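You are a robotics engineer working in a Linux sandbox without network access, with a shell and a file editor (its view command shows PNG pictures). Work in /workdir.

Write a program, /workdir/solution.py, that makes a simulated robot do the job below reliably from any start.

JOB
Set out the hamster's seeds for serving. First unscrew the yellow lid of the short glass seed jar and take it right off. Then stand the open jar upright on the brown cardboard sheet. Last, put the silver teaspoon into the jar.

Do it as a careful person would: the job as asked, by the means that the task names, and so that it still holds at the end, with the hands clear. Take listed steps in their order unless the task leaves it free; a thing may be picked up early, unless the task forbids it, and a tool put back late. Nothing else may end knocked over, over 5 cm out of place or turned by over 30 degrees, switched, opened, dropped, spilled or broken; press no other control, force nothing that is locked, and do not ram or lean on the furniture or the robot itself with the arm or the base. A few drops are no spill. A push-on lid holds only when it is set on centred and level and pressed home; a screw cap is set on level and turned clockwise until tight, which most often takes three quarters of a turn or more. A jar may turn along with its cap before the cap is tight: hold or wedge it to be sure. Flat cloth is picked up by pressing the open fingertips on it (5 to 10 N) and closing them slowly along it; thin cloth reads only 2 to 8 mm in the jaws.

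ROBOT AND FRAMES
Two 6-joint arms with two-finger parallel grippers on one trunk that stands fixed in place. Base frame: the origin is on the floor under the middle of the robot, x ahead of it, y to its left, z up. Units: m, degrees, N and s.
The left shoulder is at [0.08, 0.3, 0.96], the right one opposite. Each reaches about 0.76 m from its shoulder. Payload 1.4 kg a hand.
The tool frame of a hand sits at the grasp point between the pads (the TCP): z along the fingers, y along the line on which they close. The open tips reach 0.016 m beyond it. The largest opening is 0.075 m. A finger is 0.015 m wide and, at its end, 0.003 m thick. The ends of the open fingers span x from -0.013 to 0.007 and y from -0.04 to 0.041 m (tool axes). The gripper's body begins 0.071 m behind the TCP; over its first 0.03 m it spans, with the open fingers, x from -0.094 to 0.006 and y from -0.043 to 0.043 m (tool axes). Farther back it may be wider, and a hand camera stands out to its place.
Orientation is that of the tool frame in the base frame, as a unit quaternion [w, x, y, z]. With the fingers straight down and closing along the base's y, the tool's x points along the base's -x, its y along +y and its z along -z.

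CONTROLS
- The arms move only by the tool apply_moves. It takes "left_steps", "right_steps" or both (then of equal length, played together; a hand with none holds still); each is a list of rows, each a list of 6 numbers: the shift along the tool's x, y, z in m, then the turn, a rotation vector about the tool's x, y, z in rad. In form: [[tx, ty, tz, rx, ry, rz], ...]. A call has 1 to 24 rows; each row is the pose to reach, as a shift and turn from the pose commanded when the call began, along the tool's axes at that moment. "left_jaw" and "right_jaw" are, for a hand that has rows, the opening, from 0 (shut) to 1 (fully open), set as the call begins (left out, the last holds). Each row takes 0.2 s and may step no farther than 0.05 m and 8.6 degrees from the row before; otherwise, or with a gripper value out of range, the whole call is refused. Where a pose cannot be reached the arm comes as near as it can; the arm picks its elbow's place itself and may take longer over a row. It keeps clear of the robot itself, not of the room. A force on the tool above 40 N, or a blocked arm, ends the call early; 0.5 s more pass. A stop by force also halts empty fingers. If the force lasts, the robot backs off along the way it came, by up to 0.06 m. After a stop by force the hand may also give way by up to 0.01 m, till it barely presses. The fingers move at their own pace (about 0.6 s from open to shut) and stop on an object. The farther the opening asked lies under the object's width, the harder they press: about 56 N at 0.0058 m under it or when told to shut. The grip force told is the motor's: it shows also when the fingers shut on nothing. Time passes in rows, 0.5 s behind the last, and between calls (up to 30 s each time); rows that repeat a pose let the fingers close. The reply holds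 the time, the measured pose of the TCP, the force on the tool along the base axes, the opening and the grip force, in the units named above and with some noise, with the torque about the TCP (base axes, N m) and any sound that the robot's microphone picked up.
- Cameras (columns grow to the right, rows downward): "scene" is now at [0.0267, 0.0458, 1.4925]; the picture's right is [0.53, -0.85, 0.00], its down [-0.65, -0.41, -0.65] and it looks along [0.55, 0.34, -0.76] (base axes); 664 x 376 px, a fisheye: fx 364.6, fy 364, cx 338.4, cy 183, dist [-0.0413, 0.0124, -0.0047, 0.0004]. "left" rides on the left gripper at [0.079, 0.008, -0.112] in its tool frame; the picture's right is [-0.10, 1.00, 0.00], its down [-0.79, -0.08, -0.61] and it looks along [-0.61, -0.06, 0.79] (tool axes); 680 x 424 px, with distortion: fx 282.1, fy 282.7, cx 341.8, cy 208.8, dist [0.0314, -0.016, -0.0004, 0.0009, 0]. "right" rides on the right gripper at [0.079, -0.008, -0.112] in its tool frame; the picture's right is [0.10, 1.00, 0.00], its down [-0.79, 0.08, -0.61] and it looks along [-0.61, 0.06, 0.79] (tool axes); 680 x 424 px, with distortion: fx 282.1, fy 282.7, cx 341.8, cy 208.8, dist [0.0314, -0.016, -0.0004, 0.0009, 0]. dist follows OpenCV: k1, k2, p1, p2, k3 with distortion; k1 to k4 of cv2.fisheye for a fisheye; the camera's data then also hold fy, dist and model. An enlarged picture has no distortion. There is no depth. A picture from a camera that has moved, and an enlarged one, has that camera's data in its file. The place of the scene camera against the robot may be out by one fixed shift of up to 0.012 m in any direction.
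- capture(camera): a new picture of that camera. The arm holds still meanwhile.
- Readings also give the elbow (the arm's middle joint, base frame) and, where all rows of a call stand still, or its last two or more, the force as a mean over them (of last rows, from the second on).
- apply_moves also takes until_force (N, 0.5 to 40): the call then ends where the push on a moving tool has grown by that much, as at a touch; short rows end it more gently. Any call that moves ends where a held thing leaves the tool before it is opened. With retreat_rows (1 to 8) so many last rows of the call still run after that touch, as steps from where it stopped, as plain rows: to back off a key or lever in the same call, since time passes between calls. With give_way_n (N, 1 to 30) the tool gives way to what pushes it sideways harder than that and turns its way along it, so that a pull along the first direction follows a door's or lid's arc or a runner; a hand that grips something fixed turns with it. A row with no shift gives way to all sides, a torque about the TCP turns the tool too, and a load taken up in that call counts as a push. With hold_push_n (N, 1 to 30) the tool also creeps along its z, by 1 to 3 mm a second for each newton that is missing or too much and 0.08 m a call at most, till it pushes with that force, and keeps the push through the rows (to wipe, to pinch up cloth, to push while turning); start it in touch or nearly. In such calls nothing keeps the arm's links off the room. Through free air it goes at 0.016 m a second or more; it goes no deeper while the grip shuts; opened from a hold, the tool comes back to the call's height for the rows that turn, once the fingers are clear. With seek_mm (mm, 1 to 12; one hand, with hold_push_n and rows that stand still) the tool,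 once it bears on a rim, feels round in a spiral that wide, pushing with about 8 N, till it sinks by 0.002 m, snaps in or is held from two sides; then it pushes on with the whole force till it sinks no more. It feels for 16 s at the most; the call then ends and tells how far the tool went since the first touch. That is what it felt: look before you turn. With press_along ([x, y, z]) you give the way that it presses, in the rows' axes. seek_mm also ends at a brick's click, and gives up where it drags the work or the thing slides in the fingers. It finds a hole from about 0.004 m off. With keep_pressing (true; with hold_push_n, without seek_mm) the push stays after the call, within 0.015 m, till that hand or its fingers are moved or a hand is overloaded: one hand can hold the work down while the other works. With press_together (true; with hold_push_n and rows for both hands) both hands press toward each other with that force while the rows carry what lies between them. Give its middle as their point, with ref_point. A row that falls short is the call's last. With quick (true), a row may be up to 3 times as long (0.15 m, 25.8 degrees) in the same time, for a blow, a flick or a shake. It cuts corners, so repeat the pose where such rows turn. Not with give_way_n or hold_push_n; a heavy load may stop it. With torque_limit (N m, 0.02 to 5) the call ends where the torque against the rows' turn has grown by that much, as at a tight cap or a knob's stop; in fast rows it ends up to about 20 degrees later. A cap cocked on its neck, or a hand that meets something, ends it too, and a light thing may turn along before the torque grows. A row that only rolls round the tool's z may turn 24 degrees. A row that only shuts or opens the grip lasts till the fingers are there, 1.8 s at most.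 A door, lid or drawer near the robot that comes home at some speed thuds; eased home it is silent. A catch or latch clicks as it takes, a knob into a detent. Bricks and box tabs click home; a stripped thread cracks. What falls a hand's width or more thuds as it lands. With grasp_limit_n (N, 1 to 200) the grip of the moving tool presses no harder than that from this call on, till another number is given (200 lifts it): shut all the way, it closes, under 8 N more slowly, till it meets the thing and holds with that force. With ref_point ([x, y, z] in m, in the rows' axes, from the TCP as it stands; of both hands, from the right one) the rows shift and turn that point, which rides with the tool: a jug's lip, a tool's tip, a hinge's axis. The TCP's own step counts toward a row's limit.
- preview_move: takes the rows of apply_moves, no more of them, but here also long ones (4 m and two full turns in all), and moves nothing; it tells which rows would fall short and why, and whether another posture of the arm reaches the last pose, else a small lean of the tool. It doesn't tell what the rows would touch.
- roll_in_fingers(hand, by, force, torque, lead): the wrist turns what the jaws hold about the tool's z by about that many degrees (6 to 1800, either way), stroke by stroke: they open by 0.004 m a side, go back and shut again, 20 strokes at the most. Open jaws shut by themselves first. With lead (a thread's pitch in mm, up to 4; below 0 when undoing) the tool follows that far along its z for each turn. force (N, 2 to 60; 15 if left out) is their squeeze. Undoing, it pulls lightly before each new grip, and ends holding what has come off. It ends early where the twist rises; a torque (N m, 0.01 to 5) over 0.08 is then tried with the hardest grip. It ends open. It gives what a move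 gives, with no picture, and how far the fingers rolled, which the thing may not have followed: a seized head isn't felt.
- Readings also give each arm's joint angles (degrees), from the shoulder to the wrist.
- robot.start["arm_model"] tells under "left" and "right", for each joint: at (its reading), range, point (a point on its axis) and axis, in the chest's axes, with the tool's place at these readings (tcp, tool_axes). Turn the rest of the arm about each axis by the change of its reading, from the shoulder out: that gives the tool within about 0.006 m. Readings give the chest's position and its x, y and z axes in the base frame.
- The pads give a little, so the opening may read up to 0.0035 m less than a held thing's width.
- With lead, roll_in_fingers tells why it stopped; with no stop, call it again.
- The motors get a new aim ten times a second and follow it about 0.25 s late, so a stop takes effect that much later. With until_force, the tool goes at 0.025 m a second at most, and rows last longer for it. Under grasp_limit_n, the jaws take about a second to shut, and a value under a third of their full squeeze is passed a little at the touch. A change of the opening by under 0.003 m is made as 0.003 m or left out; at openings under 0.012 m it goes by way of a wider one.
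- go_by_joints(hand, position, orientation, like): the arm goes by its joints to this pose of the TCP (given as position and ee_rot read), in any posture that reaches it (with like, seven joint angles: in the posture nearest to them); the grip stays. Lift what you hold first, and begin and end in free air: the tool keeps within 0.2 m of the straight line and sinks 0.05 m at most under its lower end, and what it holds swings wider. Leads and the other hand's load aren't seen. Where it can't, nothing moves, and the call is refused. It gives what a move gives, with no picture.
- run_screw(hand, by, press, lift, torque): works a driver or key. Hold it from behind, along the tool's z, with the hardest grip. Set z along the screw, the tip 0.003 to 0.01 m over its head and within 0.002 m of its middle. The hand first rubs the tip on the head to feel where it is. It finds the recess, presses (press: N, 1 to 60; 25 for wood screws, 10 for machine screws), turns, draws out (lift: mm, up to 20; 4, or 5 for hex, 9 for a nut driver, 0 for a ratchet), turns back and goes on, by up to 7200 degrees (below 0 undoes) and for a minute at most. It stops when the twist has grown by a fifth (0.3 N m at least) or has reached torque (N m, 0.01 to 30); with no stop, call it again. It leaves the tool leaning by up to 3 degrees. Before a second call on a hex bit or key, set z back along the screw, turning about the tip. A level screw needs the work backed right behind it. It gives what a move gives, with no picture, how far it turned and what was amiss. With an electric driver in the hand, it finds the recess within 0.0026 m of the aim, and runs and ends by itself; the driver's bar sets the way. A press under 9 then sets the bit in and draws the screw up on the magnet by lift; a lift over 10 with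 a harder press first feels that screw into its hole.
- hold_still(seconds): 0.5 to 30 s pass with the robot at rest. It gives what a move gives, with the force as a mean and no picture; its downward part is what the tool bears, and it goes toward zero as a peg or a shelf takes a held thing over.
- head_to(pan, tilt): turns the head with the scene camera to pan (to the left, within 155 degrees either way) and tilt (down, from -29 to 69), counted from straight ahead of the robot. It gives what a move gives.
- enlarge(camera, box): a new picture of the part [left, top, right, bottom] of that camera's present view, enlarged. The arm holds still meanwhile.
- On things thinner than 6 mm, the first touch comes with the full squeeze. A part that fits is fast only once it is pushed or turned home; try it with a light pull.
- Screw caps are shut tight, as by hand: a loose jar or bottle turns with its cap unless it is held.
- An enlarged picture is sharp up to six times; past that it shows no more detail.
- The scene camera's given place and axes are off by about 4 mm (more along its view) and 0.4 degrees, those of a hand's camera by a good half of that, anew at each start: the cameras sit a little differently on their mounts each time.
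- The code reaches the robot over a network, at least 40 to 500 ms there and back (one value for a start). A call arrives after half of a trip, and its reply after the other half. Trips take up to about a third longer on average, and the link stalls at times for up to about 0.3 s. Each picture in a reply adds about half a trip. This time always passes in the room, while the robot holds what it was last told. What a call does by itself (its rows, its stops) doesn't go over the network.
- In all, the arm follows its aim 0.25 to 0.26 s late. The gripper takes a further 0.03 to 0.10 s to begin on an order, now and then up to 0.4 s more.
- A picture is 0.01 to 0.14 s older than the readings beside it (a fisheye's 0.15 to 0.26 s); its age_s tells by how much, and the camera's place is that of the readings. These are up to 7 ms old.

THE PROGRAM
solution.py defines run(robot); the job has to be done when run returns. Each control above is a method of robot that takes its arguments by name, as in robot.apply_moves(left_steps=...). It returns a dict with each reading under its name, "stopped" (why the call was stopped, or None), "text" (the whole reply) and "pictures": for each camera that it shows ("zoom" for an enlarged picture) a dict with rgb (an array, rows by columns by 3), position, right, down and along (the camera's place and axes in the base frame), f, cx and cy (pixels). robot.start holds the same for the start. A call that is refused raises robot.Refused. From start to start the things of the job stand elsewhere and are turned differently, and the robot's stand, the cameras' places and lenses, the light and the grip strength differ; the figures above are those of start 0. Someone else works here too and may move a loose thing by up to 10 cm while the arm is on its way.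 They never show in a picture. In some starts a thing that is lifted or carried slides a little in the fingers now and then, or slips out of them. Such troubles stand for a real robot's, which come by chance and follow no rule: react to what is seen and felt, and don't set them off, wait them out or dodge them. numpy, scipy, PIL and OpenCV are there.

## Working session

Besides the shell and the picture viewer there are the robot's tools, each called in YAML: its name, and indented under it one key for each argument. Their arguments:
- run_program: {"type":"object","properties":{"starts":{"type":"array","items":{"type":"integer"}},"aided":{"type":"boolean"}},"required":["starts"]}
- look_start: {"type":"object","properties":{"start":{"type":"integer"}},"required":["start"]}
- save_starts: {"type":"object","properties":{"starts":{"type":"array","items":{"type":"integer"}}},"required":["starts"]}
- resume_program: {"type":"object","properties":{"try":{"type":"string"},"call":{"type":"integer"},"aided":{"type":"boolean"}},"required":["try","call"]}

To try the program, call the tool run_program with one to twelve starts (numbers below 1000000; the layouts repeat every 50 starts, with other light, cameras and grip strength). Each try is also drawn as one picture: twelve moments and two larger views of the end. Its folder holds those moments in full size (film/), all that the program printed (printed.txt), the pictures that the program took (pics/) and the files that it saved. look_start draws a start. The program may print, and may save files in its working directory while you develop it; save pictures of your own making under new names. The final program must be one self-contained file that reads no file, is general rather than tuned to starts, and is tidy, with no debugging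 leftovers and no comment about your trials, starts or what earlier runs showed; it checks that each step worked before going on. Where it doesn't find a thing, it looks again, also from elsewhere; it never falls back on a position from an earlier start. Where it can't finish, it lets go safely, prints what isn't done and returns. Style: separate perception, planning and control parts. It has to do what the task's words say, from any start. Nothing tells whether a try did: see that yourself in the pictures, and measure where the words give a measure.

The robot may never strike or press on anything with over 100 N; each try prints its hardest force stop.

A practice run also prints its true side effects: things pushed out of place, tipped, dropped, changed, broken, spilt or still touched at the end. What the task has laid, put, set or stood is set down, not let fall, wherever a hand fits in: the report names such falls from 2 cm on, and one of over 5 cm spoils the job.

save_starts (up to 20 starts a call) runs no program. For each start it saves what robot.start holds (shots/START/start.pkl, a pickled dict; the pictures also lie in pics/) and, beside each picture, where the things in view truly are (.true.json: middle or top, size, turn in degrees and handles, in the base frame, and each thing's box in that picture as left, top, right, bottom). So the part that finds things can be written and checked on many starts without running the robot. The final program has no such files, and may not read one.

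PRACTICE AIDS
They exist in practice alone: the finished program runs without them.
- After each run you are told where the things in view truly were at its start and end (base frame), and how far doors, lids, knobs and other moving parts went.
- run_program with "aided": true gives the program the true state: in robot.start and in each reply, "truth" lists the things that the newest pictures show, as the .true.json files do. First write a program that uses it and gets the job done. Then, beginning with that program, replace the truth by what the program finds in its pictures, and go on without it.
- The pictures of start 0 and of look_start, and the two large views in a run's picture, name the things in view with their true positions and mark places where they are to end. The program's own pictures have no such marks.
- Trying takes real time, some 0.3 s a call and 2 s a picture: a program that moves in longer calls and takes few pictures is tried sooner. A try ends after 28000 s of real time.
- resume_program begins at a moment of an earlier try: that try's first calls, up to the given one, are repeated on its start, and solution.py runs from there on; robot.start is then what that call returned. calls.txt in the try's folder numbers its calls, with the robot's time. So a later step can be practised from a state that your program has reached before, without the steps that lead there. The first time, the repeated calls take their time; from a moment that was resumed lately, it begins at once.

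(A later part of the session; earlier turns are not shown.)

```bash
cd /workdir && cat src/d_planning.py
```

```text
# ======================================================================= planning

PARKED = {hand: Pose(np.array([0.27, y, 0.95]), tool_axes(0, 90)) for hand, y in zip(HANDS, (0.42, -0.40))}
FINGERTIP = np.array([-0.002, 0.0, 0.014])
TRUNK_FRONT, TRUNK_TOP = 0.175, 0.85
# Where a hand stops to look on its way to a grip: so far back along the fingers, and so far up.
BODY_STOPS = ((0.14, 0.0), (0.085, 0.0), (0.05, 0.0))
HOLD_STOPS = ((0.08, 0.11), (0.08, 0.0), (0.05, 0.0))
LID_STOPS = ((0.13, 0.015), (0.085, 0.0), (0.05, 0.0))
LID_GRIP_HEIGHT, LID_LIFT, LID_JAWS = 0.099, 0.04, 0.07
HOVER = 0.025

Load = namedtuple("Load", "name pose")  # a held thing and its pose in the tool frame
Opening = namedtuple("Opening", "hold lid_grip first last")  # the lid is swung between two headings
Insertion = namedtuple("Insertion", "axes depth cost")  # the spoon's axes as it goes into the jar, and how deep

LOAD_BALLS = {"jar": np.array([(0, 0, z, JAR_RADIUS) for z in (0.04, 0.07)]),
              "lid": np.c_[ring(0.02, 0.008, np.arange(0, 360, 45)), np.full(8, 0.008)],
              "spoon": SPOON_BALLS}
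POSTS = {  # upright cylinders (x, y, top, radius) that cover a standing thing
    "jar": np.array([(0, 0, LID_TOP, JAR_RADIUS)]),
    "standing spoon": np.array([(0, 0, 0.15, JAR_RADIUS)]),
    "lid": np.array([(0, 0, 0.016, LID_RADIUS)]),
    "sheet": np.c_[box((-0.042, 0, 0.042), (-0.029, 0.029), (SHEET_THICKNESS,)), np.full(6, 0.032)],
    "spoon": np.maximum(SPOON_BALLS + [0, 0, 0.002, 0], [-1, 0, 0, 0.008]),
}


class Grip(namedtuple("Grip", "hand heading pitch height")):
    """A way to take the jar or its lid."""

    def pose(self, foot):
        return Pose(foot + self.height * UP - 0.003 * level(self.heading), tool_axes(self.heading, self.pitch))

    def stops(self, foot, stops):
        return [shifted(backed(self.pose(foot), back), up * UP) for back, up in stops]


class Pinch(namedtuple("Pinch", "hand along skew pitch backward")):
    """A way to take the lying spoon: where along it, how far askew, and whether the bowl points to the wrist."""

    @property
    def opening(self):
        return 0.065 if self.along > 0.02 else 0.04

    def pose(self, spoon):
        R = spoon.R @ tool_axes(180 * self.backward + self.skew, self.pitch)
        return Pose(placed(spoon, np.array([self.along, 0, 0.003])) - R @ FINGERTIP, R)

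    def lookouts(self, spoon):
        """Poses from which the hand's camera has the whole spoon in view, the steepest first."""
        axes = [self._replace(pitch=pitch).pose(spoon).R for pitch in np.linspace(max(self.pitch, 80), self.pitch, 4)]
        return [Pose(spoon.p + R @ [0.025, 0, -0.12], R) for R in axes]

    def held(self):
        """The spoon's pose in the tool frame once the pads have squared it up."""
        lying = Pose(np.zeros(3), np.eye(3))
        return relative(self._replace(skew=0).pose(lying), lying)


def ball_gap(a, b):
    return (np.linalg.norm(a[:, None, :3] - b[:, :3], axis=2) - a[:, None, 3] - b[:, 3]).min()


def corner_gap(outward, radii):
    """How far balls lie from a solid corner, given how far their middles lie beyond each of its faces."""
    return (np.linalg.norm(np.maximum(outward, 0), axis=-1) + np.minimum(outward.max(-1), 0) - radii).min()


def longest_run(values, step):
    """The ends of the longest stretch of values that follow each other by `step`."""
    runs = np.split(np.array(values), np.flatnonzero(np.diff(values) != step) + 1)
    run = max(runs, key=len)
    return (run[0], run[-1]) if len(run) else (0, 0)


def spoon_in_jar(insertion, foot, depth):
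    """The spoon's pose with its tip so far below the jar's mouth, leaning as much over the rim as into the jar."""
    down = insertion.axes[:, 0]
    tip = foot + (JAR_HEIGHT - depth) * UP + max(depth, 0) / 2 * down * [1, 1, 0] / -down[2]
    return Pose(tip - insertion.axes @ SPOON_TIP, insertion.axes)


def holding(thing, held):
    """The tool's pose that gives a held thing this pose."""
    R = thing.R @ held.R.T
    return Pose(thing.p - R @ held.p, R)


class Room:
    """What the arms have to keep clear of: the table, the known things on it and all other clutter."""

    CELL = 0.01

    def __init__(self, belief):
        self.belief, self.things, self.field = belief, set(), np.ones((1, 1, 1))

    def map_clutter(self, heights):
        solid = heights.T[..., None] > np.arange(0.5, 40) * self.CELL
        if solid.any():
            self.field = (ndimage.distance_transform_edt(~solid) - 0.5) * self.CELL

    def spot(self, xy):
        return at(xy, self.belief["table"][2])

    def inland(self, points):
        return within(self.belief.pose("table"), points)[..., :2].min()

    def table_gap(self, balls):
        return corner_gap(within(self.belief.pose("table"), balls[:, :3]) * [-1, -1, 1], balls[:, 3])

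    def thing_gap(self, balls, without=()):
        cells = (balls[:, :3] - self.spot(WORK_AREA[0])) / self.CELL
        gaps = [(ndimage.map_coordinates(self.field, cells.T, order=1, mode="nearest") - balls[:, 3]).min()]
        for name in self.things.difference(without):
            posts = placed(self.belief.pose(name), POSTS[name])
            aside = np.linalg.norm(balls[:, None, :2] - posts[:, :2], axis=2) - posts[:, 3]
            gaps.append(corner_gap(np.stack([aside, balls[:, None, 2] - posts[:, 2]], -1), balls[:, None, 3]))
        return min(gaps)

    def room_around(self, points, without=()):
        """How far places on the table lie from anything on it."""
        points = np.atleast_2d(points)
        return self.thing_gap(np.c_[points[:, :2], np.tile([self.belief["table"][2], 0], (len(points), 1))], without)

    def spots(self, step):
        grid = [self.spot(xy) for xy in itertools.product(*(np.arange(*span, step) for span in WORK_AREA.T))]
        return [spot for spot in grid if self.inland(spot) > 0.05]


class Planner:
    """Chooses grips, places and ways that the arms can reach without touching anything else."""

    def __init__(self, rig, room):
        self.rig, self.room, self.belief = rig, room, room.belief
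        self.failed = []  # hands and poses of grips that came to nothing, and are not to be tried again

    # ---- postures

    def balls(self, hand, q, pose, opening):
        return np.vstack([placed(pose, hand_balls(opening)), arm_balls(self.rig.arms[hand].kinematics, q)])

    def other_arm(self, hand):
        other = HANDS[hand == "left"]
        return self.balls(other, self.rig.joints(other), self.rig.pose(other), self.rig.opening(other))

    def clearance(self, hand, q, pose, opening, other, without=(), load=None):
        """The least room that a posture leaves; fingertips and loads may rest on the table."""
        balls = self.balls(hand, q, pose, opening)
        resting = np.linalg.norm(balls[:, :3] - pose.p, axis=1) < 0.032 + opening / 4
        if load:
            balls = np.vstack([balls, placed(chained(pose, load.pose), LOAD_BALLS[load.name])])
            resting = np.pad(resting, (0, len(balls) - len(resting)), constant_values=True)
        outer = balls[np.linalg.norm(balls[:, :3] - self.rig.arms[hand].kinematics.base, axis=1) > 0.16]
        return min(self.room.table_gap(balls[~resting]), self.room.table_gap(balls[resting] * [1, 1, 1, 0]) + 0.012,
                   self.room.thing_gap(balls, without) - 0.002, ball_gap(balls, other) - 0.006,
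                   corner_gap(outer[:, [0, 2]] - [TRUNK_FRONT, TRUNK_TOP], outer[:, 3]))

    def fits(self, hand, poses, opening=JAW_SPAN, without=(), other=None, load=None, margin=0.005, least_slack=3):
        """Whether the hand can be at each of these poses."""
        arm, postures = self.rig.arms[hand], []
        for pose in poses:
            if arm.kinematics.inverse(pose)[1] < 0 or any(
                    hand == who and np.less(gap(pose, where), (0.015, 3)).all() for who, where in self.failed):
                return False
            q, slack = arm.joints_for(self.belief, pose)
            if slack < least_slack:
                return False
            postures.append(q)
        other = self.other_arm(hand) if other is None else other
        return all(self.clearance(hand, q, pose, opening, other, without, load) > margin
                   for q, pose in zip(postures, poses))

    def headings(self, hand, place, widest=60):
        """Headings for a hand at a place, the straightest first."""
        straight_on = heading_of(place - self.rig.arms[hand].kinematics.base)
        return [straight_on + turn_by for turn_by in sorted(range(-widest, widest + 1, 10), key=abs)]

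    def route(self, hand, goal):
        """Joint postures that lead clear of everything to a pose."""
        arm, other = self.rig.arms[hand], self.other_arm(hand)
        opening, load = self.rig.opening(hand), self.rig.loads.get(hand)
        ends = [self.rig.pose(hand), goal]
        inward = [unit((arm.kinematics.base - end.p) * [1, 1, 0]) for end in ends]
        poses = [*ends, PARKED[hand], *(shifted(end, up * UP + back * way) for end, way in zip(ends, inward)
                                        for up, back in ((0.05, 0), (0.11, 0), (0.11, 0.06), (0.18, 0.08)))]
        solved = [arm.joints_for(self.belief, pose) for pose in poses]
        if solved[1][1] < 0:
            raise Trouble(f"the {hand} hand cannot reach its goal")
        stops = [self.rig.joints(hand), solved[1][0], *(q for q, slack in solved[2:] if slack > 1)]
        stops += [q - [0, raised, 0, 0, 0, 0] for q in stops[:2] for raised in (12, 25)]
        tight = [self.clearance(hand, q, end, opening, other, load=load) - 0.004 for q, end in zip(stops, ends)]

        def is_clear(q):
            pose = arm.corrector(q, arm.kinematics.forward(q))(self.belief)
            needed = min([0.025, *(room for room, end in zip(tight, ends) if gap(pose, end)[0] < 0.12)])
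            return self.clearance(hand, q, pose, opening, other, load=load) > needed

        queue, reached = [(0.0, [0])], set()
        while queue:
            cost, way = heapq.heappop(queue)
            if way[-1] in reached or (len(way) > 1 and not all(map(is_clear, arm.sweep(*(stops[i] for i in way[-2:]))))):
                continue
            if way[-1] == 1:
                return [q for a, b in zip(way, way[1:]) for q in arm.sweep(stops[a], stops[b])]
            reached.add(way[-1])
            for i in set(range(len(stops))) - reached:
                heapq.heappush(queue, (cost + 5 + np.linalg.norm(stops[i] - stops[way[-1]]), way + [i]))
        raise Trouble(f"there is no clear way for the {hand} hand")

    # ---- carrying the jar

    def body_grip(self, hand, foot, pitch, stops):
        grips = (Grip(hand, heading, pitch, JAR_WAIST) for heading in self.headings(hand, foot))
        return next((grip for grip in grips
                     if self.fits(hand, grip.stops(foot, ((0, 0), (0, 0.04), *stops)), without={"jar"})), None)

    def jar_grip(self, start, end):
        """A grip with which one hand can take the jar at one place and stand it at another."""
        def farthest(hand):
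            return np.linalg.norm([start, end] - self.rig.arms[hand].kinematics.base, axis=1).max()

        for pitch, hand in itertools.product((35, 42, 28, 50), sorted(HANDS, key=farthest)):
            grip = self.body_grip(hand, start, pitch, BODY_STOPS)
            if grip and self.body_grip(hand, end, pitch, BODY_STOPS[1:]):
                return grip
        return None

    def carry(self, grip, start, end):
        """Tool poses that take the held jar just over the table, round other things if they can, else over them."""
        last = self.body_grip(grip.hand, end, grip.pitch, BODY_STOPS[1:])
        if not last:
            raise Trouble("the jar's new place is out of reach")
        ignored = {"jar", "sheet"}
        needed = min(JAR_RADIUS + 0.015, *(self.room.room_around(p, ignored) - 0.002 for p in (start, end)))
        bends = sorted([(start + end) / 2, *self.room.spots(0.03)],
                       key=lambda p: np.linalg.norm(p - start) + np.linalg.norm(p - end))
        for rise, choices in ((0.012, bends[:120]), (0.026, bends[:30])):
            for bend in choices:
                feet = np.vstack([np.linspace(start, bend, 8), np.linspace(bend, end, 8)[1:]])
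                feet[:, 2] = max(start[2], end[2]) + rise
                if self.room.room_around(feet, ignored if rise < 0.02 else self.room.things) < needed:
                    continue
                gone = np.r_[0, np.cumsum(np.linalg.norm(np.diff(feet, axis=0), axis=1))]
                poses = [grip._replace(heading=grip.heading + (last.heading - grip.heading) * part).pose(foot)
                         for foot, part in zip(feet, gone / (gone[-1] + 1e-9))]
                if self.fits(grip.hand, poses, without={"jar"}, margin=0.003):
                    return poses, last
        raise Trouble("there is no way to carry the jar")

    def legs(self, way, held):
        """A way of the held jar cut into legs, short ones where the jar would drag the sheet along if it slid down."""
        legs, start = [[]], way[0]
        for previous, pose in zip(way, way[1:]):
            over_sheet = beyond_sheet(self.belief.pose("sheet"), chained(pose, held).p) < JAR_RADIUS + 0.008
            if legs[-1] and gap(start, pose)[0] > (0.035 if over_sheet else 0.1):
                legs, start = [*legs, []], previous
            legs[-1].append(pose)
        return legs

    def place_on_sheet(self):
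        """The free place nearest to the sheet's middle, or None."""
        sheet = self.belief.pose("sheet")
        offsets = box(np.linspace(-0.024, 0.024, 7), np.linspace(-0.01, 0.01, 3), (SHEET_THICKNESS,))
        places = placed(sheet, offsets[np.argsort(np.linalg.norm(offsets, axis=1))])
        return next((p for p in places if self.room.inland(p) > 0.04
                     and self.room.room_around(p, {"jar", "sheet"}) > JAR_RADIUS + 0.008), None)

    # ---- opening the jar

    def opening(self, foot):
        """How the right hand can hold the jar low down, its camera beside the table, while the left swings the lid."""
        holds = [Grip("right", heading, 6, 0.026) for heading in range(92, 0, -4)]
        holds = [hold for hold in holds
                 if self.fits("right", hold.stops(foot, ((0, 0), *HOLD_STOPS)), without={"jar"}, margin=0.009)][:2]
        plans = []
        for pitch in (30, 22) if holds else ():
            swept = {}
            for heading in range(-150, 60, 5):
                pose = Grip("left", heading, pitch, LID_GRIP_HEIGHT).pose(foot)
                if self.fits("left", [pose, shifted(pose, LID_LIFT * UP)], without={"jar"}, least_slack=18):
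                    swept[heading] = self.balls("left", self.rig.arms["left"].joints_for(self.belief, pose)[0], pose, LID_JAWS)
            for hold in holds:
                pose = hold.pose(foot)
                holder = self.balls("right", self.rig.arms["right"].joints_for(self.belief, pose)[0], pose, 2 * JAR_RADIUS)
                first, last = longest_run([h for h, balls in swept.items() if ball_gap(balls, holder) > 0.008], 5)
                spare = max(last - first - 100, 0) / 2
                lid_grip = Grip("left", (first + last) / 2, pitch, LID_GRIP_HEIGHT)
                if last - first >= 35 and self.fits("left", lid_grip.stops(foot, LID_STOPS), without={"jar"}, other=holder):
                    plans.append((last - first, Opening(hold, lid_grip, first + spare, last - spare)))
            if plans and max(swing for swing, _ in plans) >= 60:
                break
        return max(plans, key=lambda plan: plan[0])[1] if plans else None

    def swing(self, foot):
        """How far the lid can be turned in one stroke at a place (0: the jar can't be opened there)."""
        plan = self.opening(foot)
        return plan.last - plan.first if plan else 0

    def opening_spot(self, foot):
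        """A place near the table's edge where the jar can be opened even if set a little off, and its swing; or None."""
        table, best = self.belief.pose("table"), None
        spots = [placed(table, np.array([*xy, 0])) for along in np.arange(0.065, 0.33, 0.025)
                 for xy in ((along, 0.065), (0.065, along + 0.025))]
        for spot in sorted(spots, key=lambda p: np.linalg.norm(p - foot)):
            if self.room.room_around(spot, {"jar"}) < JAR_RADIUS + 0.02 or not self.jar_grip(foot, spot):
                continue
            swing = min(self.swing(spot + table.R @ [error, error, 0]) for error in (-0.004, 0.009))
            if swing > (best[1] + 5 if best else 0):
                best = spot, swing
                if swing >= 70:
                    break
        return best

    def lid_place(self, hand):
        """A tool pose that lays the held lid on a free part of the table, out of the jar's way to the sheet."""
        jar, load = self.belief.pose("jar").p, self.rig.loads[hand]
        lane = np.linspace(jar, self.belief.pose("sheet").p, 20)
        for apart in (0.09, 0.0):
            for spot in sorted(self.room.spots(0.025), key=lambda p: np.linalg.norm(p - jar)):
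                if (np.linalg.norm(lane - spot, axis=1).min() < apart or np.linalg.norm(spot - jar) < 0.11
                        or self.room.room_around(spot) < LID_RADIUS + 0.035):
                    continue
                for heading in self.headings(hand, spot, 30):
                    pose = Grip(hand, heading, 45, 0.019).pose(spot)
                    if self.fits(hand, [pose, shifted(pose, 0.06 * UP)], load=load, margin=0.004):
                        return pose
        raise Trouble("there is no free place for the lid")

    # ---- the spoon

    def lookout(self, pinch, spoon):
        """A pose to look at the spoon from before this pinch, or None if the pinch can't be made."""
        poses = [shifted(pinch.pose(spoon), up * UP) for up in (0, 2 * HOVER)]
        if not self.fits(pinch.hand, poses, pinch.opening, {"spoon", "sheet"}, margin=0.002, least_slack=6):
            return None
        return next((pose for pose in pinch.lookouts(spoon)
                     if self.fits(pinch.hand, [pose], without={"spoon"}, margin=0.015, least_slack=6)), None)

    def can_insert(self, hand, held, insertion):
        """Whether the hand can make this insertion, with the bowl in the scene camera's sight on the way."""
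        foot, reach = self.belief.pose("jar").p, np.linalg.norm(placed(held, SPOON_TIP) - FINGERTIP)
        spoons = [spoon_in_jar(insertion, foot, depth) for depth in (insertion.depth, -HOVER, insertion.depth / 2)]
        poses = [holding(spoon, held) for spoon in spoons]
        if insertion.depth > reach * -insertion.axes[2, 0] - 0.018 or not self.fits(
                hand, [*poses, backed(poses[0], 0.05)], 0.03, {"spoon"}, margin=0.004):
            return False
        sight = np.linspace(placed(spoons[1], BOWL), self.rig.scene_place, 100)
        arm = self.balls(hand, self.rig.arms[hand].joints_for(self.belief, poses[1])[0], poses[1], 0.01)
        return ball_gap(np.c_[sight, np.zeros(len(sight))], arm) > 0.025

    def insertion(self, hand, held):
        """The most upright way in which the hand can stand a spoon that it holds like this in the jar, or None."""
        foot, kinematics = self.belief.pose("jar").p, self.rig.arms[hand].kinematics
        for lean, depth in ((0, 0.083), (9, 0.082), (18, 0.078)):
            plans = []
            for azimuth, spin in itertools.product(range(0, 360, 30) if lean else [0], range(0, 360, 12)):
                plan = Insertion(about("z", azimuth) @ about("y", 90 - lean) @ about("x", spin), depth, lean)
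                slack = min(kinematics.inverse(holding(spoon_in_jar(plan, foot, d), held))[1] for d in (depth, -HOVER))
                if slack > 7:
                    plans.append(plan._replace(cost=lean - min(slack, 20) / 2))
            for plan in sorted(plans, key=lambda p: p.cost):
                if self.can_insert(hand, held, plan):
                    return plan
        return None

    def serving_pinch(self, spoon, known):
        """The pinch on the handle from which the spoon goes into the jar best, or None; `known` keeps insertions."""
        choices = []
        for hand, backward, pitch in itertools.product(HANDS, (False, True), (70, 60, 80, 50, 90)):
            pinch = Pinch(hand, -0.033, 0, pitch, backward)
            if self.lookout(pinch, spoon):
                if pinch not in known:
                    known[pinch] = self.insertion(hand, pinch.held())
                if known[pinch]:
                    choices.append((known[pinch].cost + abs(pitch - 70) / 5, pinch))
                    if choices[-1][0] < 0:
                        break
        return min(choices)[1] if choices else None

    def spoon_places(self, pinch, near):
        """Free poses on the table at which the spoon can be laid from this pinch, the nearest first."""
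        held = pinch.held()
        for spot in sorted(self.room.spots(0.035), key=lambda p: np.linalg.norm(p - near)):
            if self.room.room_around(spot, {"spoon"}) < 0.04:
                continue
            for heading in self.headings(pinch.hand, spot, 90)[::3]:
                spoon = Pose(spot, about("z", heading + 180 * pinch.backward))
                line, pose = placed(spoon, SPOON_BALLS[:, :3]), holding(spoon, held)
                if (self.room.inland(line) > 0.025 and self.room.room_around(line, {"spoon"}) > 0.04
                        and self.fits(pinch.hand, [pose, shifted(pose, 2 * HOVER * UP)], pinch.opening, {"spoon"}, margin=0.002)):
                    yield spoon

    def spoon_rest(self, hand):
        """A tool pose that lays the held spoon back on the table."""
        held = self.rig.loads[hand].pose
        axis, along = held.R[:, 0], within(held, FINGERTIP)[0]
        pinch = Pinch(hand, along, 0, np.degrees(np.arctan2(abs(axis[0]), -np.sign(axis[0]) * axis[2])), axis[0] > 0)
        for spoon in self.spoon_places(pinch._replace(pitch=max(pinch.pitch, 46)), self.rig.pose(hand).p):
            return pinch._replace(pitch=max(pinch.pitch, 46)).pose(spoon)
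        raise Trouble("there is no free place for the spoon")

    def spoon_move(self, is_good):
        """A pinch anywhere on the spoon and a better pose to lay it at."""
        spoon = self.belief.pose("spoon")
        pinches = [Pinch(*values) for values in itertools.product(
            HANDS, (-0.02, 0.005, 0.038, 0.046), (0, -15, 15, -30, 30, -45, 45), (70, 60, 52, 46, 43), (False, True))]
        pinches.sort(key=lambda p: abs(p.skew) + (70 - p.pitch) / 2 + 700 * max(p.along - 0.005, 0))
        for pinch in itertools.islice((p for p in pinches if self.lookout(p, spoon)), 6):
            for place in itertools.islice(self.spoon_places(pinch, self.room.spot((0.44, 0.0))), 60):
                if is_good(place):
                    return pinch, place
        raise Trouble("the spoon cannot be laid anywhere better")
```

```bash
cd /workdir && cat src/f_job.py
```

```text
# ======================================================================= keeping watch

class Watch:
    """Takes pictures and keeps the belief and the room up to date from them."""

    def __init__(self, rig, room, travel):
        self.rig, self.room, self.belief, self.travel = rig, room, room.belief, travel
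        self.edges = [EdgeOutline(1, 0.7), EdgeOutline(0, 0.45)]
        self.outlines = {"sheet": SheetOutline(), "jar": LidOutline()}
        self.wide = None
        self.jar_frame = self.bare_jar = None  # a part of the scene around the jar, and its view without the spoon

    @property
    def jar_is_open(self):
        return isinstance(self.outlines["jar"], CollarOutline)

    def box(self, points):
        """A square of the scene camera's picture that holds these points."""
        pixels, size = self.wide.camera(self.belief).project(points), np.array(self.wide.open.shape[::-1])
        side = int(np.clip(np.ptp(pixels, axis=0).max(), 140, size.min()))
        corner = np.clip((pixels.min(0) + pixels.max(0) - side) / 2, 0, size - side).astype(int)
        return [*corner.tolist(), *(corner + side).tolist()]

    def close_up(self, point):
        return self.rig.scene_view(self.box(point[None]))

    def overview(self, ys=(-0.28, 0.4)):
        return self.rig.scene_view(self.box(box((0.3, 0.8), ys, (self.belief["table"][2],))))

    def views(self, first):
        """One view, then others from nearer by and from the hands, for something that is hard to find."""
        yield first
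        yield self.overview((-0.4, 0.0))
        yield self.overview((0.1, 0.55))
        for hand, pitch in itertools.product(HANDS, (85, 60)):
            self.travel(hand, Pose(np.array([0.4, PARKED[hand].p[1] / 3, 0.98]), tool_axes(0, pitch)))
            view = self.rig.hand_view(hand)
            self.look(view)
            self.travel(hand, PARKED[hand])
            yield view

    def past(self, view, names):
        """The view, with those of the named things that stand on the table hiding what is behind them."""
        shapes = {**SHAPES, "jar": SHAPES["open jar" if self.jar_is_open else "jar"]}
        return view.behind(self.belief, [placed(self.belief.pose(name), part)
                                         for name in self.room.things.intersection(names) for part in shapes[name]])

    def look(self, view):
        """Refine the belief from a view. Tells for each thing in it whether it is where it was believed to be."""
        outlines = [o for name, o in self.outlines.items() if name in self.room.things] + self.edges
        met = {}
        while outlines:
            guess, surprise, shares = fit_outlines(self.belief, view, outlines)
            missed = [o for o, share in shares.items() if share < o.least_share]
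            if not missed and surprise < 6:
                self.belief.x, self.belief.P = guess.x, guess.P
                return {**met, **{o.name: True for o in shares}}
            missed = missed or list(shares)[:1]
            met.update({o.name: False for o in missed})
            outlines = [o for o in outlines if o not in missed]
        return met

    def note(self, name, sighting, least=0.55):
        """Take a good sighting as the thing's place."""
        if sighting.score < least:
            return False
        self.belief.reset(name, [*sighting.xy, 0, np.radians(sighting.yaw)], [0.015, 0.015, 0.0003, 0.06])
        self.room.things.add(name)
        return True

    def find_jar(self, view):
        """Find the jar, shut or open; in doubt it is taken to be as it was."""
        shut, opened = sight_shut_jar(view, self.belief), sight_open_jar(view, self.belief)
        is_open = opened.score - shut.score > (-0.25 if self.jar_is_open else 0.1)
        if not self.note("jar", opened if is_open else shut):
            return False
        self.outlines["jar"] = CollarOutline() if is_open else LidOutline()
        return True

    def find_sheet(self, view):
        return self.note("sheet", sight_sheet(self.past(view, {"jar"}), self.belief), 0.4)

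    def find_spoon(self, view):
        if not self.note("spoon", sight_spoon(self.past(view, {"jar", "lid"}), self.belief), 0.45):
            return False
        if self.measure_spoon(self.close_up(self.belief.pose("spoon").p), 0.04, 0.65) < 0.65:
            self.room.things.discard("spoon")
        return "spoon" in self.room.things

    def measure_spoon(self, view, reach, least):
        """Look for the spoon near its believed place, and refine the belief if it matches that well. Returns the match."""
        spoon = self.belief.pose("spoon")
        sighting = sight_spoon(self.past(view, {"jar", "lid"}), self.belief, spoon, reach)
        if sighting.score >= least:
            seen = Pose(at(sighting.xy, spoon.p[2]), about("z", sighting.yaw))
            rays = placed(seen, SPOON_ENDS) - view.camera(self.belief).p
            in_camera = rays @ view.camera(self.belief).R

            def misfit(belief):
                camera = view.camera(belief)
                aims = in_camera @ camera.R.T
                ends = placed(belief.pose("spoon"), SPOON_ENDS)
                return ((camera.p + aims * (ends[:, 2:] - camera.p[2]) / aims[:, 2:] - ends) @ seen.R)[:, :2].ravel()
            slant = np.linalg.norm(rays[1]) / -rays[1, 2]
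            self.belief.require(misfit, ["spoon", "table", *view.names], [0.02, 0.002, 0.0015 * slant ** 2, 0.002])
        return sighting.score

    def jar_is_on_sheet(self):
        return beyond_sheet(self.belief.pose("sheet"), self.belief.pose("jar").p) < -JAR_RADIUS

    def seat_jar(self):
        """Take in what the jar stands on: the table, the sheet, or the sheet's edge, where it leans."""
        beyond = beyond_sheet(self.belief.pose("sheet"), self.belief.pose("jar").p)
        on_edge = -0.01 < beyond < JAR_RADIUS + 0.005
        self.belief.x[self.belief.index["jar"][2]] = SHEET_THICKNESS * (0.7 if on_edge else beyond < 0)
        self.belief.reset("lean", np.zeros(2), np.full(2, 0.08 * on_edge))

    def remember_jar(self):
        self.jar_frame = self.box(self.belief.pose("jar").p[None] + 0.13 * UP)
        self.bare_jar = self.rig.scene_view(self.jar_frame)

    def spoon_is_in_jar(self):
        return bool(self.bare_jar) and handle_over_jar(self.rig.scene_view(self.jar_frame), self.bare_jar, self.belief) > 0.8

    def survey(self):
        """With both arms out of the way, find the table and all that is on it anew. Returns the main view."""
        if self.wide is None:
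            self.rig.call("head_to", pan=5, tilt=57)
            corner = sight_table(self.rig.scene_view(), self.belief)
            if corner is None:
                raise Trouble("the table is not to be seen")
            self.belief.reset("table", [*corner, USUAL_TABLE_HEIGHT, 0], [0.02, 0.02, 0.005, 0.03])
        self.wide = self.rig.scene_view()
        self.room.things.clear()
        main = self.overview()
        for name, find in (("jar", self.find_jar), ("sheet", self.find_sheet)):
            if not any(map(find, self.views(main))):
                raise Trouble(f"the {name} is not to be seen")
        self.seat_jar()
        self.look(main)
        self.look(self.close_up(self.belief.pose("jar").p + 0.06 * UP))
        if self.jar_is_open:
            self.note("lid", sight_lid(self.past(main, {"jar"}), self.belief))
        self.find_spoon(main)
        self.room.map_clutter(clutter_heights(self.past(self.wide, SHAPES), self.belief))
        return main

    def glance(self):
        """With the arms where they are, check whether the sheet or the spoon has been moved. Tells whether it has."""
        view, moved = self.past(self.overview(), {"jar", "lid"}), False
        for name, sight in (("sheet", sight_sheet), ("spoon", sight_spoon)):
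            if name in self.room.things:
                sighting, old = sight(view, self.belief), self.belief.pose(name)
                if sighting.score > 0.65 and np.linalg.norm(sighting.xy - old.p[:2]) > 0.012:
                    moved = self.note(name, sighting)
        self.look(view)
        return moved


# ======================================================================= the job

class Job:
    """Surveys the table, does the next step that is still to do, and starts over until none is left."""

    ROUNDS = 30

    def __init__(self, robot):
        self.belief = Belief()
        self.belief.reset("scene", np.zeros(6), [0.006] * 3 + [0.005] * 3)
        self.belief.reset("table", [*WORK_AREA[0], USUAL_TABLE_HEIGHT, 0], np.zeros(4))
        self.rig, self.room = Rig(robot, self.belief), Room(self.belief)
        self.planner, self.watch = Planner(self.rig, self.room), Watch(self.rig, self.room, self.travel)
        self.engaged = set()  # hands whose fingers are around something
        self.attempt = None  # the hand and pose of the grip that is being tried
        self.least_swing = 55  # for less, the shut jar is worth moving
        self.spoon_was_over_jar = False  # when it last left the hand
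        self.undone = "nothing has been done"

    def run(self):
        for _ in range(self.ROUNDS):
            try:
                self.attempt = None
                self.withdraw()
                step = self.next_step(self.watch.survey())
                if step is None:
                    print("Done: the open jar stands on the cardboard sheet with the teaspoon in it.")
                    return
                step()
            except Trouble as trouble:
                print(f"Starting over, as {trouble}.")
                self.planner.failed = [*self.planner.failed, self.attempt] if self.attempt else []
        try:
            self.withdraw()
        except Trouble as trouble:
            print(f"The hands could not be withdrawn, as {trouble}.")
        print(f"Not finished: {self.undone}.")

    def next_step(self, view):
        if not self.watch.jar_is_open:
            self.undone = "the jar is not open, not on the sheet, and the spoon is not in it"
            return self.open_jar
        if not self.watch.jar_is_on_sheet():
            self.undone = "the open jar is not on the sheet, and the spoon is not in it"
            return self.stand_jar_on_sheet
        self.undone = "the spoon is not in the jar"
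        if self.spoon_was_over_jar and self.watch.spoon_is_in_jar():
            return None
        if "spoon" in self.room.things or any(map(self.watch.find_spoon, self.watch.views(view))):
            return self.serve_spoon
        if self.watch.spoon_is_in_jar():
            return None
        raise Trouble("the spoon is not to be seen")

    # ---- general moves

    def travel(self, hand, goal):
        self.rig.play(hand, self.planner.route(hand, goal))

    def release(self, hand, opening=JAW_SPAN, back=0.075):
        """Open the jaws and draw the fingers back from what they held."""
        self.rig.loads.pop(hand, None)
        self.rig.set_jaw(hand, opening)
        self.engaged.discard(hand)
        arm, way = self.rig.arms[hand], [backed(self.rig.pose(hand), d) for d in np.linspace(0.01, back, 6)]
        way = list(itertools.takewhile(lambda pose: arm.joints_for(self.belief, pose)[1] > -3, way))
        if way:
            self.rig.slide(hand, way[-1], step=0.012)

    def lay_down(self, hand, pose, opening):
        """Lay what the hand holds on the table."""
        load = self.rig.loads[hand]
        self.travel(hand, shifted(pose, HOVER * UP))
        self.rig.lower(hand, pose)
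        lying = chained(self.rig.pose(hand), load.pose)
        self.release(hand, opening, 0.05)
        self.watch.note(load.name, Sighting(lying.p[:2], heading_of(lying.R[:, 0]), 1.0))

    def withdraw(self):
        """Set down what is held (on a free place, else straight down), let go, and park both arms."""
        for hand in HANDS:
            held = self.rig.loads[hand].name if hand in self.rig.loads else None
            with contextlib.suppress(Trouble):
                if held == "lid":
                    self.lay_down(hand, self.planner.lid_place(hand), JAW_SPAN)
                elif held == "spoon":
                    self.lay_down(hand, self.planner.spoon_rest(hand), 0.04)
            with contextlib.suppress(Trouble):
                if hand in self.rig.loads:
                    place = chained(self.rig.pose(hand), self.rig.loads[hand].pose).p
                    self.rig.lower(hand, shifted(self.rig.pose(hand), self.room.spot(place) - place))
            if hand in self.engaged:
                self.release(hand)
        for hand in HANDS:
            if gap(self.rig.pose(hand), PARKED[hand])[0] > 0.03:
                self.travel(hand, PARKED[hand])

    def approach(self, grip, stops):
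        """Bring the open fingers around the jar, checking at each stop by the hand's camera where it stands."""
        hand = grip.hand
        if self.rig.opening(hand) < JAW_SPAN - 0.002:
            self.rig.set_jaw(hand, JAW_SPAN)
        sightings = 0
        for i in range(len(stops)):
            stop = grip.stops(self.belief.pose("jar").p, stops)[i]
            (self.rig.slide if i else self.travel)(hand, stop)
            seen = self.watch.look(self.rig.hand_view(hand)).get("jar")
            sightings += bool(seen)
            if not seen and not self.watch.look(self.watch.close_up(self.belief.pose("jar").p + 0.06 * UP)).get("jar", seen is None):
                raise Trouble("the jar is not where it was")
        if not sightings:
            raise Trouble(f"the {hand} hand's camera does not show the jar")
        foot = self.belief.pose("jar").p
        self.rig.settle(hand, grip.stops(foot, stops)[-1])
        self.engaged.add(hand)
        self.rig.slide(hand, grip.pose(foot), step=0.01)
        self.rig.settle(hand, grip.pose(foot), 0.002)

    # ---- carrying the jar

    def move_jar(self, target):
        """Stand the jar at the place that target() gives."""
        grip = self.planner.jar_grip(self.belief.pose("jar").p, target())
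        if not grip:
            raise Trouble("no hand can carry the jar to its place")
        hand = grip.hand
        self.attempt = hand, grip.pose(self.belief.pose("jar").p)
        self.approach(grip, BODY_STOPS)
        self.rig.grasp(hand, "jar", (0.06, 0.07), 40.0)
        foot = self.belief.pose("jar").p
        self.rig.loads[hand] = load = Load("jar", relative(self.rig.pose(hand), Pose(foot, np.eye(3))))
        self.room.things.discard("jar")
        try:
            self.carry_jar(grip, foot, target)
        finally:
            self.watch.note("jar", Sighting(chained(self.rig.pose(hand), load.pose).p[:2], 0, 1.0))
        self.release(hand)

    def carry_jar(self, grip, foot, target):
        """Carry the held jar upright, just over the table, and lower it until it stands."""
        hand, held, gripped = grip.hand, self.rig.loads[grip.hand].pose, self.rig.hand_view(grip.hand)

        def checked_view():
            view = self.rig.hand_view(hand)
            if slide_of_jar(view, gripped, self.belief, chained(self.rig.pose(hand), held)) > 0.006:
                raise Trouble("the jar has slid in the fingers")
            return view

        self.watch.glance()
        for _ in range(3):
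            way, grip = self.planner.carry(grip, foot, target())
            self.rig.settle(hand, way[0], 0.004)
            for leg in self.planner.legs(way, held):
                checked_view()
                self.rig.slide(hand, *leg, step=0.011)
            foot = target()
            if not self.watch.glance():
                break
        self.watch.look(checked_view())
        goal = grip.pose(target())
        self.rig.settle(hand, Pose(at(goal.p, self.rig.pose(hand).p[2]), goal.R), 0.004)
        if not self.rig.lower(hand, goal):
            raise Trouble("the jar did not come to stand")

    def stand_jar_on_sheet(self):
        def target():
            place = self.planner.place_on_sheet()
            if place is None:
                raise Trouble("something is in the way on the sheet")
            return place

        if self.planner.place_on_sheet() is None and "spoon" in self.room.things:
            self.move_spoon(lambda place: True)
        else:
            self.move_jar(target)

    # ---- opening the jar

    def open_jar(self):
        foot = self.belief.pose("jar").p
        plan = self.planner.opening(foot) if self.room.inland(foot) > 0.05 else None
        if not plan or plan.last - plan.first < self.least_swing:
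            spot, swing = self.planner.opening_spot(foot) or (None, 0)
            if swing > (plan.last - plan.first + 10 if plan else 0):
                self.move_jar(lambda: spot)
                self.least_swing = 40
                return
        if not plan:
            return self.move_spoon(lambda place: self.room.inland(place.p) > 0.15)
        self.attempt = "right", plan.hold.pose(foot)
        self.approach(plan.hold, HOLD_STOPS)
        self.rig.grasp("right", "jar", (0.06, 0.07))
        self.belief.loosen("jar", [0.007, 0.007, 0, 0])
        self.watch.look(self.watch.close_up(foot + 0.06 * UP))
        self.approach(plan.lid_grip, LID_STOPS)
        self.unscrew(plan)
        self.watch.glance()
        self.lay_down("left", self.planner.lid_place("left"), JAW_SPAN)
        self.release("right")

    def unscrew(self, plan):
        """Swing the lid round stroke by stroke, pulling lightly, until it can be lifted off."""
        foot = self.belief.pose("jar").p

        def arc(first, last, rise=0.0, base=0.0):
            count = int(abs(last - first) / 5) + 2
            return [shifted(plan.lid_grip._replace(heading=heading).pose(foot), (base + up) * UP) for heading, up
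                    in zip(np.linspace(first, last, count)[1:], np.linspace(0, rise, count)[1:])]

        def spacing():
            return self.rig.pose("left").p[2] - self.rig.pose("right").p[2]

        heading = plan.lid_grip.heading
        for _ in range(int(800 / (plan.last - plan.first)) + 1):
            way = arc(heading, plan.first)
            self.rig.slide("left", *way)
            self.rig.settle("left", way[-1], 0.002)
            self.rig.grasp("left", "lid", (0.049, 0.06))
            gripped, lid = spacing(), relative(self.rig.pose("left"), Pose(foot + LID_BOTTOM * UP, np.eye(3)))
            self.rig.slide("left", *arc(plan.first, plan.last, 0.01, self.rig.pose("left").p[2] - way[-1].p[2]))
            heading = plan.last
            for pulls, parted in enumerate((0.009, 0.022), 1):
                self.rig.slide("left", shifted(self.rig.pose("left"), 0.018 * UP), step=0.006)
                if spacing() - gripped < parted:
                    break
            else:
                self.rig.loads["left"] = Load("lid", lid)
                self.rig.settle("left", arc(heading, heading, base=LID_LIFT)[-1], 0.005)
                self.rig.check_load("left")
                self.watch.outlines["jar"] = CollarOutline()
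                return
            self.rig.slide("left", shifted(self.rig.pose("left"), -0.02 * pulls * UP), step=0.007)
            self.rig.set_jaw("left", LID_JAWS)
        raise Trouble("the lid does not come off")

    # ---- the spoon

    def hover_over_spoon(self, pinch, reach):
        """Measure the spoon in the hand's camera, and go just above the pinch. Returns the pinch's pose."""
        if self.watch.measure_spoon(self.rig.hand_view(pinch.hand), reach, 0.6) < 0.35:
            raise Trouble("the spoon is not where it was")
        goal = pinch.pose(self.belief.pose("spoon"))
        if self.rig.opening(pinch.hand) > pinch.opening + 0.004:
            self.rig.set_jaw(pinch.hand, pinch.opening)
        self.rig.slide(pinch.hand, shifted(goal, HOVER * UP))
        self.rig.settle(pinch.hand, shifted(goal, HOVER * UP), 0.003)
        return goal

    def take_spoon(self, pinch):
        hand, lookout = pinch.hand, self.planner.lookout(pinch, self.belief.pose("spoon"))
        self.spoon_was_over_jar = False
        self.attempt = hand, pinch.pose(self.belief.pose("spoon"))
        self.rig.set_jaw(hand, JAW_SPAN)
        self.travel(hand, lookout)
        self.hover_over_spoon(pinch, 0.025)
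        self.engaged.add(hand)
        for _ in range(3):
            goal = self.hover_over_spoon(pinch, 0.015)
            touched = self.rig.lower(hand, goal, 0.022)
            if not touched or self.rig.tip_height(hand)(self.belief) > -0.005:
                break
            self.rig.take_touch(hand)  # the hand was higher than believed, so its camera has misjudged the distance
            if gap(self.rig.pose(hand), pinch.pose(self.belief.pose("spoon")))[0] < 0.006:
                break
            self.rig.slide(hand, shifted(self.rig.pose(hand), (HOVER + 0.012) * UP), step=0.008)
        self.rig.grasp(hand, "spoon", (LEAST_WIDTH["spoon"], 0.045 if pinch.along > 0.02 else 0.014), 20.0)
        if touched and self.room.room_around(goal.p, {"spoon"}) > pinch.opening / 2:
            self.rig.take_touch(hand)
        self.rig.loads[hand] = Load("spoon", pinch.held())
        self.room.things.discard("spoon")
        self.rig.slide(hand, shifted(self.rig.pose(hand), (HOVER + 0.012) * UP), step=0.008)

    def move_spoon(self, is_good):
        if "spoon" not in self.room.things:
            raise Trouble("there is no room to work")
        pinch, place = self.planner.spoon_move(is_good)
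        self.take_spoon(pinch)
        self.lay_down(pinch.hand, holding(place, pinch.held()), pinch.opening)

    def serve_spoon(self):
        insertions = {}
        pinch = self.planner.serving_pinch(self.belief.pose("spoon"), insertions)
        if not pinch:
            return self.move_spoon(lambda place: self.planner.serving_pinch(place, insertions))
        hand = pinch.hand
        self.watch.remember_jar()
        self.take_spoon(pinch)
        insertion = self.aim_spoon(hand, insertions[pinch])
        foot, held = self.belief.pose("jar").p, self.rig.loads[hand].pose
        way = [holding(spoon_in_jar(insertion, foot, depth), held) for depth in (0, insertion.depth - 0.012, insertion.depth)]
        self.spoon_was_over_jar = True
        self.rig.slide(hand, way[0], step=0.008)
        self.rig.settle(hand, way[0], 0.003)
        self.rig.slide(hand, way[1], step=0.005)
        self.rig.lower(hand, way[2], 0.0)
        self.watch.note("standing spoon", Sighting(foot[:2], 0, 1.0))
        self.release(hand, 0.035, 0.05)

    def aim_spoon(self, hand, insertion):
        """Hold the spoon's tip over the jar's mouth, measuring in the scene camera how it sits in the fingers."""
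        pinched = self.rig.loads[hand].pose
        askew = 0.03 if self.rig.opening(hand) > 0.004 else 0.1  # held by its edges, or rolled onto its faces
        self.belief.reset("slip", np.zeros(6), [0.004, 0.001, 0.004, askew, 0.12, askew])

        def held(belief):
            about_tip = nudged(shifted(pinched, -FINGERTIP), belief["slip"])
            return Pose(FINGERTIP + belief["slip"][:3] + turn(belief["slip"][3:]) @ (pinched.p - FINGERTIP), about_tip.R)

        for _ in range(6):
            hover = holding(spoon_in_jar(insertion, self.belief.pose("jar").p, -HOVER), held(self.belief))
            if gap(self.rig.pose(hand), hover)[0] > 0.04:
                self.travel(hand, hover)
            self.rig.settle(hand, hover, 0.003)
            view, tool = self.rig.scene_view(self.watch.jar_frame), self.rig.true_pose(hand)
            if self.watch.look(view).get("jar") is False:
                raise Trouble("the jar is not where it was")
            spoon = chained(tool(self.belief), held(self.belief))
            pixel, score = sight_spoon_aloft(view, self.watch.bare_jar, self.belief, spoon, 0.03)
            if score < 0.35:
                raise Trouble("the spoon does not show over the jar")
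            self.belief.require(lambda b: view.camera(b).project(placed(chained(tool(b), held(b)), BOWL)) - pixel,
                                ["slip", "scene", *self.rig.arms[hand].names], 3.0)
            self.rig.loads[hand] = self.rig.loads[hand]._replace(pose=held(self.belief))
            if not self.planner.can_insert(hand, held(self.belief), insertion):
                other = self.planner.insertion(hand, held(self.belief))
                if other:
                    insertion = other
                    continue
            if gap(spoon, chained(tool(self.belief), held(self.belief)))[0] < 0.004:
                return insertion
            self.belief.loosen("slip", [0.002, 0, 0.002, 0, 0.03, 0])
        raise Trouble("the spoon does not keep still in the fingers")


def run(robot):
    Job(robot).run()
```

```bash
cd /workdir && cat src/e_control.py && cat dev/randtest.py
```

```text
# ======================================================================= control

LEAST_WIDTH = {"jar": 0.049, "lid": 0.04, "spoon": 0.0006}  # with the jaws closer than this, the thing is not in them
FRICTION_BAND = np.array([0.15, 0.55, 0.5, 0.3, 0.3, 0.25])  # degrees by which a moving joint trails its aim


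class Stopped(Trouble):
    """A move ended early."""


class Rig:
    """The robot with its latest readings, moved and looked through in true (believed) coordinates."""

    def __init__(self, robot, belief):
        self.robot, self.belief, self.state = robot, belief, robot.start
        chest = np.array(robot.start["chest position"])
        self.arms = {hand: ArmModel(hand, Kinematics(robot.start["arm_model"][hand], chest), belief)
                     for hand in HANDS}
        self.lead = {hand: np.zeros(6) for hand in HANDS}
        self.loads = {}
        self.scene_place = np.array(robot.start["pictures"]["scene"]["position"])

    def call(self, name, **arguments):
        before = {hand: self.joints(hand) for hand in HANDS}
        try:
            reply = getattr(self.robot, name)(**arguments)
        except self.robot.Refused as refusal:
            raise Trouble(f"{name} was refused: {refusal}") from refusal
        if "left_position" in reply:
            self.state = reply
            for hand in HANDS:
                self.arms[hand].travelled(self.belief, np.abs(self.joints(hand) - before[hand]).max())
        return reply

    # ---- readings

    def joints(self, hand):
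        return np.array(self.state[f"{hand}_joint angles"])[self.arms[hand].kinematics.real]

    def reading(self, hand):
        w, x, y, z = self.state[f"{hand}_ee_rot"]
        return Pose(np.array(self.state[f"{hand}_position"]), Rotation.from_quat([x, y, z, w]).as_matrix())

    def true_pose(self, hand):
        """The tool's true pose as a function of the belief."""
        return self.arms[hand].corrector(self.joints(hand), self.reading(hand))

    def pose(self, hand):
        return self.true_pose(hand)(self.belief)

    def opening(self, hand):
        return self.state[f"{hand}_grip_width"]

    # ---- pictures

    def hand_view(self, hand):
        picture = self.call("capture", camera=hand)["pictures"][hand]
        arm, read, true_pose = self.arms[hand], self.reading(hand), self.true_pose(hand)

        def correct(belief, told):
            return chained(true_pose(belief), nudged(relative(read, told), belief[arm.mount]))
        return self.past_robot(View(picture, correct, arm.names), own=hand)

    def scene_view(self, box=None):
        if box is None:
            picture = self.call("capture", camera="scene")["pictures"]["scene"]
        else:
            picture = self.call("enlarge", camera="scene", box=box)["pictures"]["zoom"]
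        self.scene_place = np.array(picture["position"])
        return self.past_robot(View(picture, lambda belief, told: nudged(told, belief["scene"]), ["scene"]))

    def past_robot(self, view, own=None):
        parts, balls = [], []
        for hand in HANDS:
            pose, opening, load = self.pose(hand), self.opening(hand), self.loads.get(hand)
            parts += [placed(pose, part) for part in hand_parts(opening)]
            if load and load.name != "spoon":
                parts += [placed(chained(pose, load.pose), part) for part in SHAPES[load.name]]
            if hand != own:
                balls += [*placed(pose, hand_balls(opening)[:4]), *arm_balls(self.arms[hand].kinematics, self.joints(hand))]
        return view.behind(self.belief, parts, balls)

    # ---- moves

    def play(self, hand, postures, **options):
        """Move through joint postures, leading each joint by its friction."""
        kinematics, start = self.arms[hand].kinematics, self.joints(hand)
        lead, aims = self.lead[hand], []
        for q, previous in zip(postures, [start, *postures]):
            lead = np.clip(lead + 5 * (q - previous), -FRICTION_BAND, FRICTION_BAND)
            aims.append(q + lead - self.lead[hand])
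        poses = [kinematics.forward(q) for q in aims + aims[-1:]]
        origin, stopped = kinematics.forward(start), None
        while poses and not stopped:
            chunk, poses = poses[:24], poses[24:]
            rows = [np.r_[step.p, turn_vector(step.R)].tolist() for step in (relative(origin, pose) for pose in chunk)]
            reply = self.call("apply_moves", **{f"{hand}_steps": rows}, **options)
            stopped, origin = reply["stopped"], chunk[-1]
        lag = np.zeros(6) if stopped else self.lead[hand] + aims[-1] - self.joints(hand)
        self.lead[hand] = np.clip(lag, -FRICTION_BAND, FRICTION_BAND)
        self.check_load(hand)
        if stopped:
            raise Stopped(f"the {hand} arm was stopped: {stopped}")

    def check_load(self, hand):
        load = self.loads.get(hand)
        if load and self.opening(hand) < LEAST_WIDTH[load.name]:
            del self.loads[hand]
            raise Trouble(f"the {load.name} slipped out of the {hand} hand")

    def slide(self, hand, *goals, step=0.02, **options):
        """Move the tool along straight lines through the goals."""
        corners = [self.pose(hand), *goals]
        solved = [self.arms[hand].joints_for(self.belief, pose)
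                  for a, b in zip(corners, corners[1:]) for pose in straight(a, b, step)]
        if min(slack for _, slack in solved) < -6:
            raise Trouble(f"the {hand} hand cannot reach its goal")
        self.play(hand, [q for q, _ in solved], **options)

    def settle(self, hand, goal, near=0.0015):
        """Go to a goal close by, and take out what friction and load leave between the tool and it."""
        for attempt in range(6):
            distance, angle = gap(self.pose(hand), goal)
            if distance < near + 0.0006 * attempt and angle < 1.5 + 0.3 * attempt:
                return
            self.slide(hand, goal, step=0.008)

    def lower(self, hand, goal, beyond=0.014):
        """Bring the tool down to about the goal in small steps, till something bears it. Tells whether it did."""
        stalls = 0
        for _ in range(16):
            height = self.pose(hand).p[2]
            if height < goal.p[2] - beyond:
                break
            aim = max(height - 0.012, goal.p[2] + 0.004) if height > goal.p[2] + 0.01 else height - 0.004
            try:
                self.slide(hand, Pose(at(goal.p, aim), goal.R), step=0.004)
            except Stopped:
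                return True
            stalls = stalls + 1 if height - self.pose(hand).p[2] < 0.0013 else 0
            if stalls >= 2:
                return True
        return False

    def tip_height(self, hand):
        """The height of the fingertips over the table as a function of the belief."""
        tool, tips = self.true_pose(hand), box((-0.011, 0.006), (0,), (0.016,))
        return lambda belief: placed(tool(belief), tips)[:, 2:].min(0) - belief["table"][2]

    def take_touch(self, hand):
        """Take in that the fingertips rest on the table."""
        self.belief.require(self.tip_height(hand), ["table", *self.arms[hand].names], 0.002)

    def set_jaw(self, hand, opening, force=200.0):
        self.call("apply_moves", **{f"{hand}_steps": [[0.0] * 6] * 2, f"{hand}_jaw": float(opening / JAW_SPAN)},
                  grasp_limit_n=force)
        return self.opening(hand)

    def grasp(self, hand, name, widths, force=200.0):
        """Shut the jaws, and check that they stop on something of the right width."""
        if not widths[0] < self.set_jaw(hand, 0.0, force) < widths[1]:
            raise Trouble(f"the {hand} hand missed the {name}")
exec(open('/workdir/dev/plantest.py').read().split("if __name__")[0])
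def rand(n):
    g=np.random.default_rng(n); c=np.array([g.choice([.32,.37,.42]),g.choice([-.15,-.2,-.25])])
    while True:
        j=g.uniform([.045,.04],[.25,.16]); s=g.uniform([.06,.26],[.2,.45]); p=g.uniform([.035,.05],[.25,.29]); y=g.uniform(-180,180); ys=g.uniform(-180,180)
        line=p+np.linspace(-.07,.07,9)[:,None]*level(y)[:2]
        loc=(np.c_[line-s,np.zeros(9)]@about('z',ys))[:,:2]
        if np.linalg.norm(j-s)>.18 and np.linalg.norm(line-j,axis=1).min()>.065 and line.min()>.005 and line[:,0].max()<.27 and (np.abs(loc)-SHEET_SIZE/2).max(1).min()>.03: break
    return {'water dish':{'centre':np.r_[c+.33,0]},'seed jar':{'centre':np.r_[c+j,0],'yaw':0},'cardboard offcut':{'centre':np.r_[c+s,0],'yaw':ys},'teaspoon':{'centre':np.r_[c+p,0],'yaw':y}}
def full(n):
    T=rand(n); j=setup(n,T); b=j.belief; p=j.planner; foot=b.pose('jar').p
    if p.swing(foot)*(j.room.inland(foot)>.05)==0 and not p.opening_spot(foot):
        pm,place=p.spoon_move(lambda place: j.room.inland(place.p) > 0.15)
        T['teaspoon']={'centre':place.p,'yaw':heading_of(place.R[:,0])}; print(n,'spoon first',end=' | ')
    check(n,T)
if __name__=='__main__':
  for n in map(int,sys.argv[1:]):
    try: full(n)
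    except Exception as e:
        T=rand(n); c=T['water dish']['centre'][:2]-.33
        print(n,'TROUBLE',repr(e),np.round(c,2),*[np.round(T[k]['centre'][:2]-c,3) for k in('seed jar','cardboard offcut','teaspoon')],round(T['teaspoon']['yaw']),flush=True)
```

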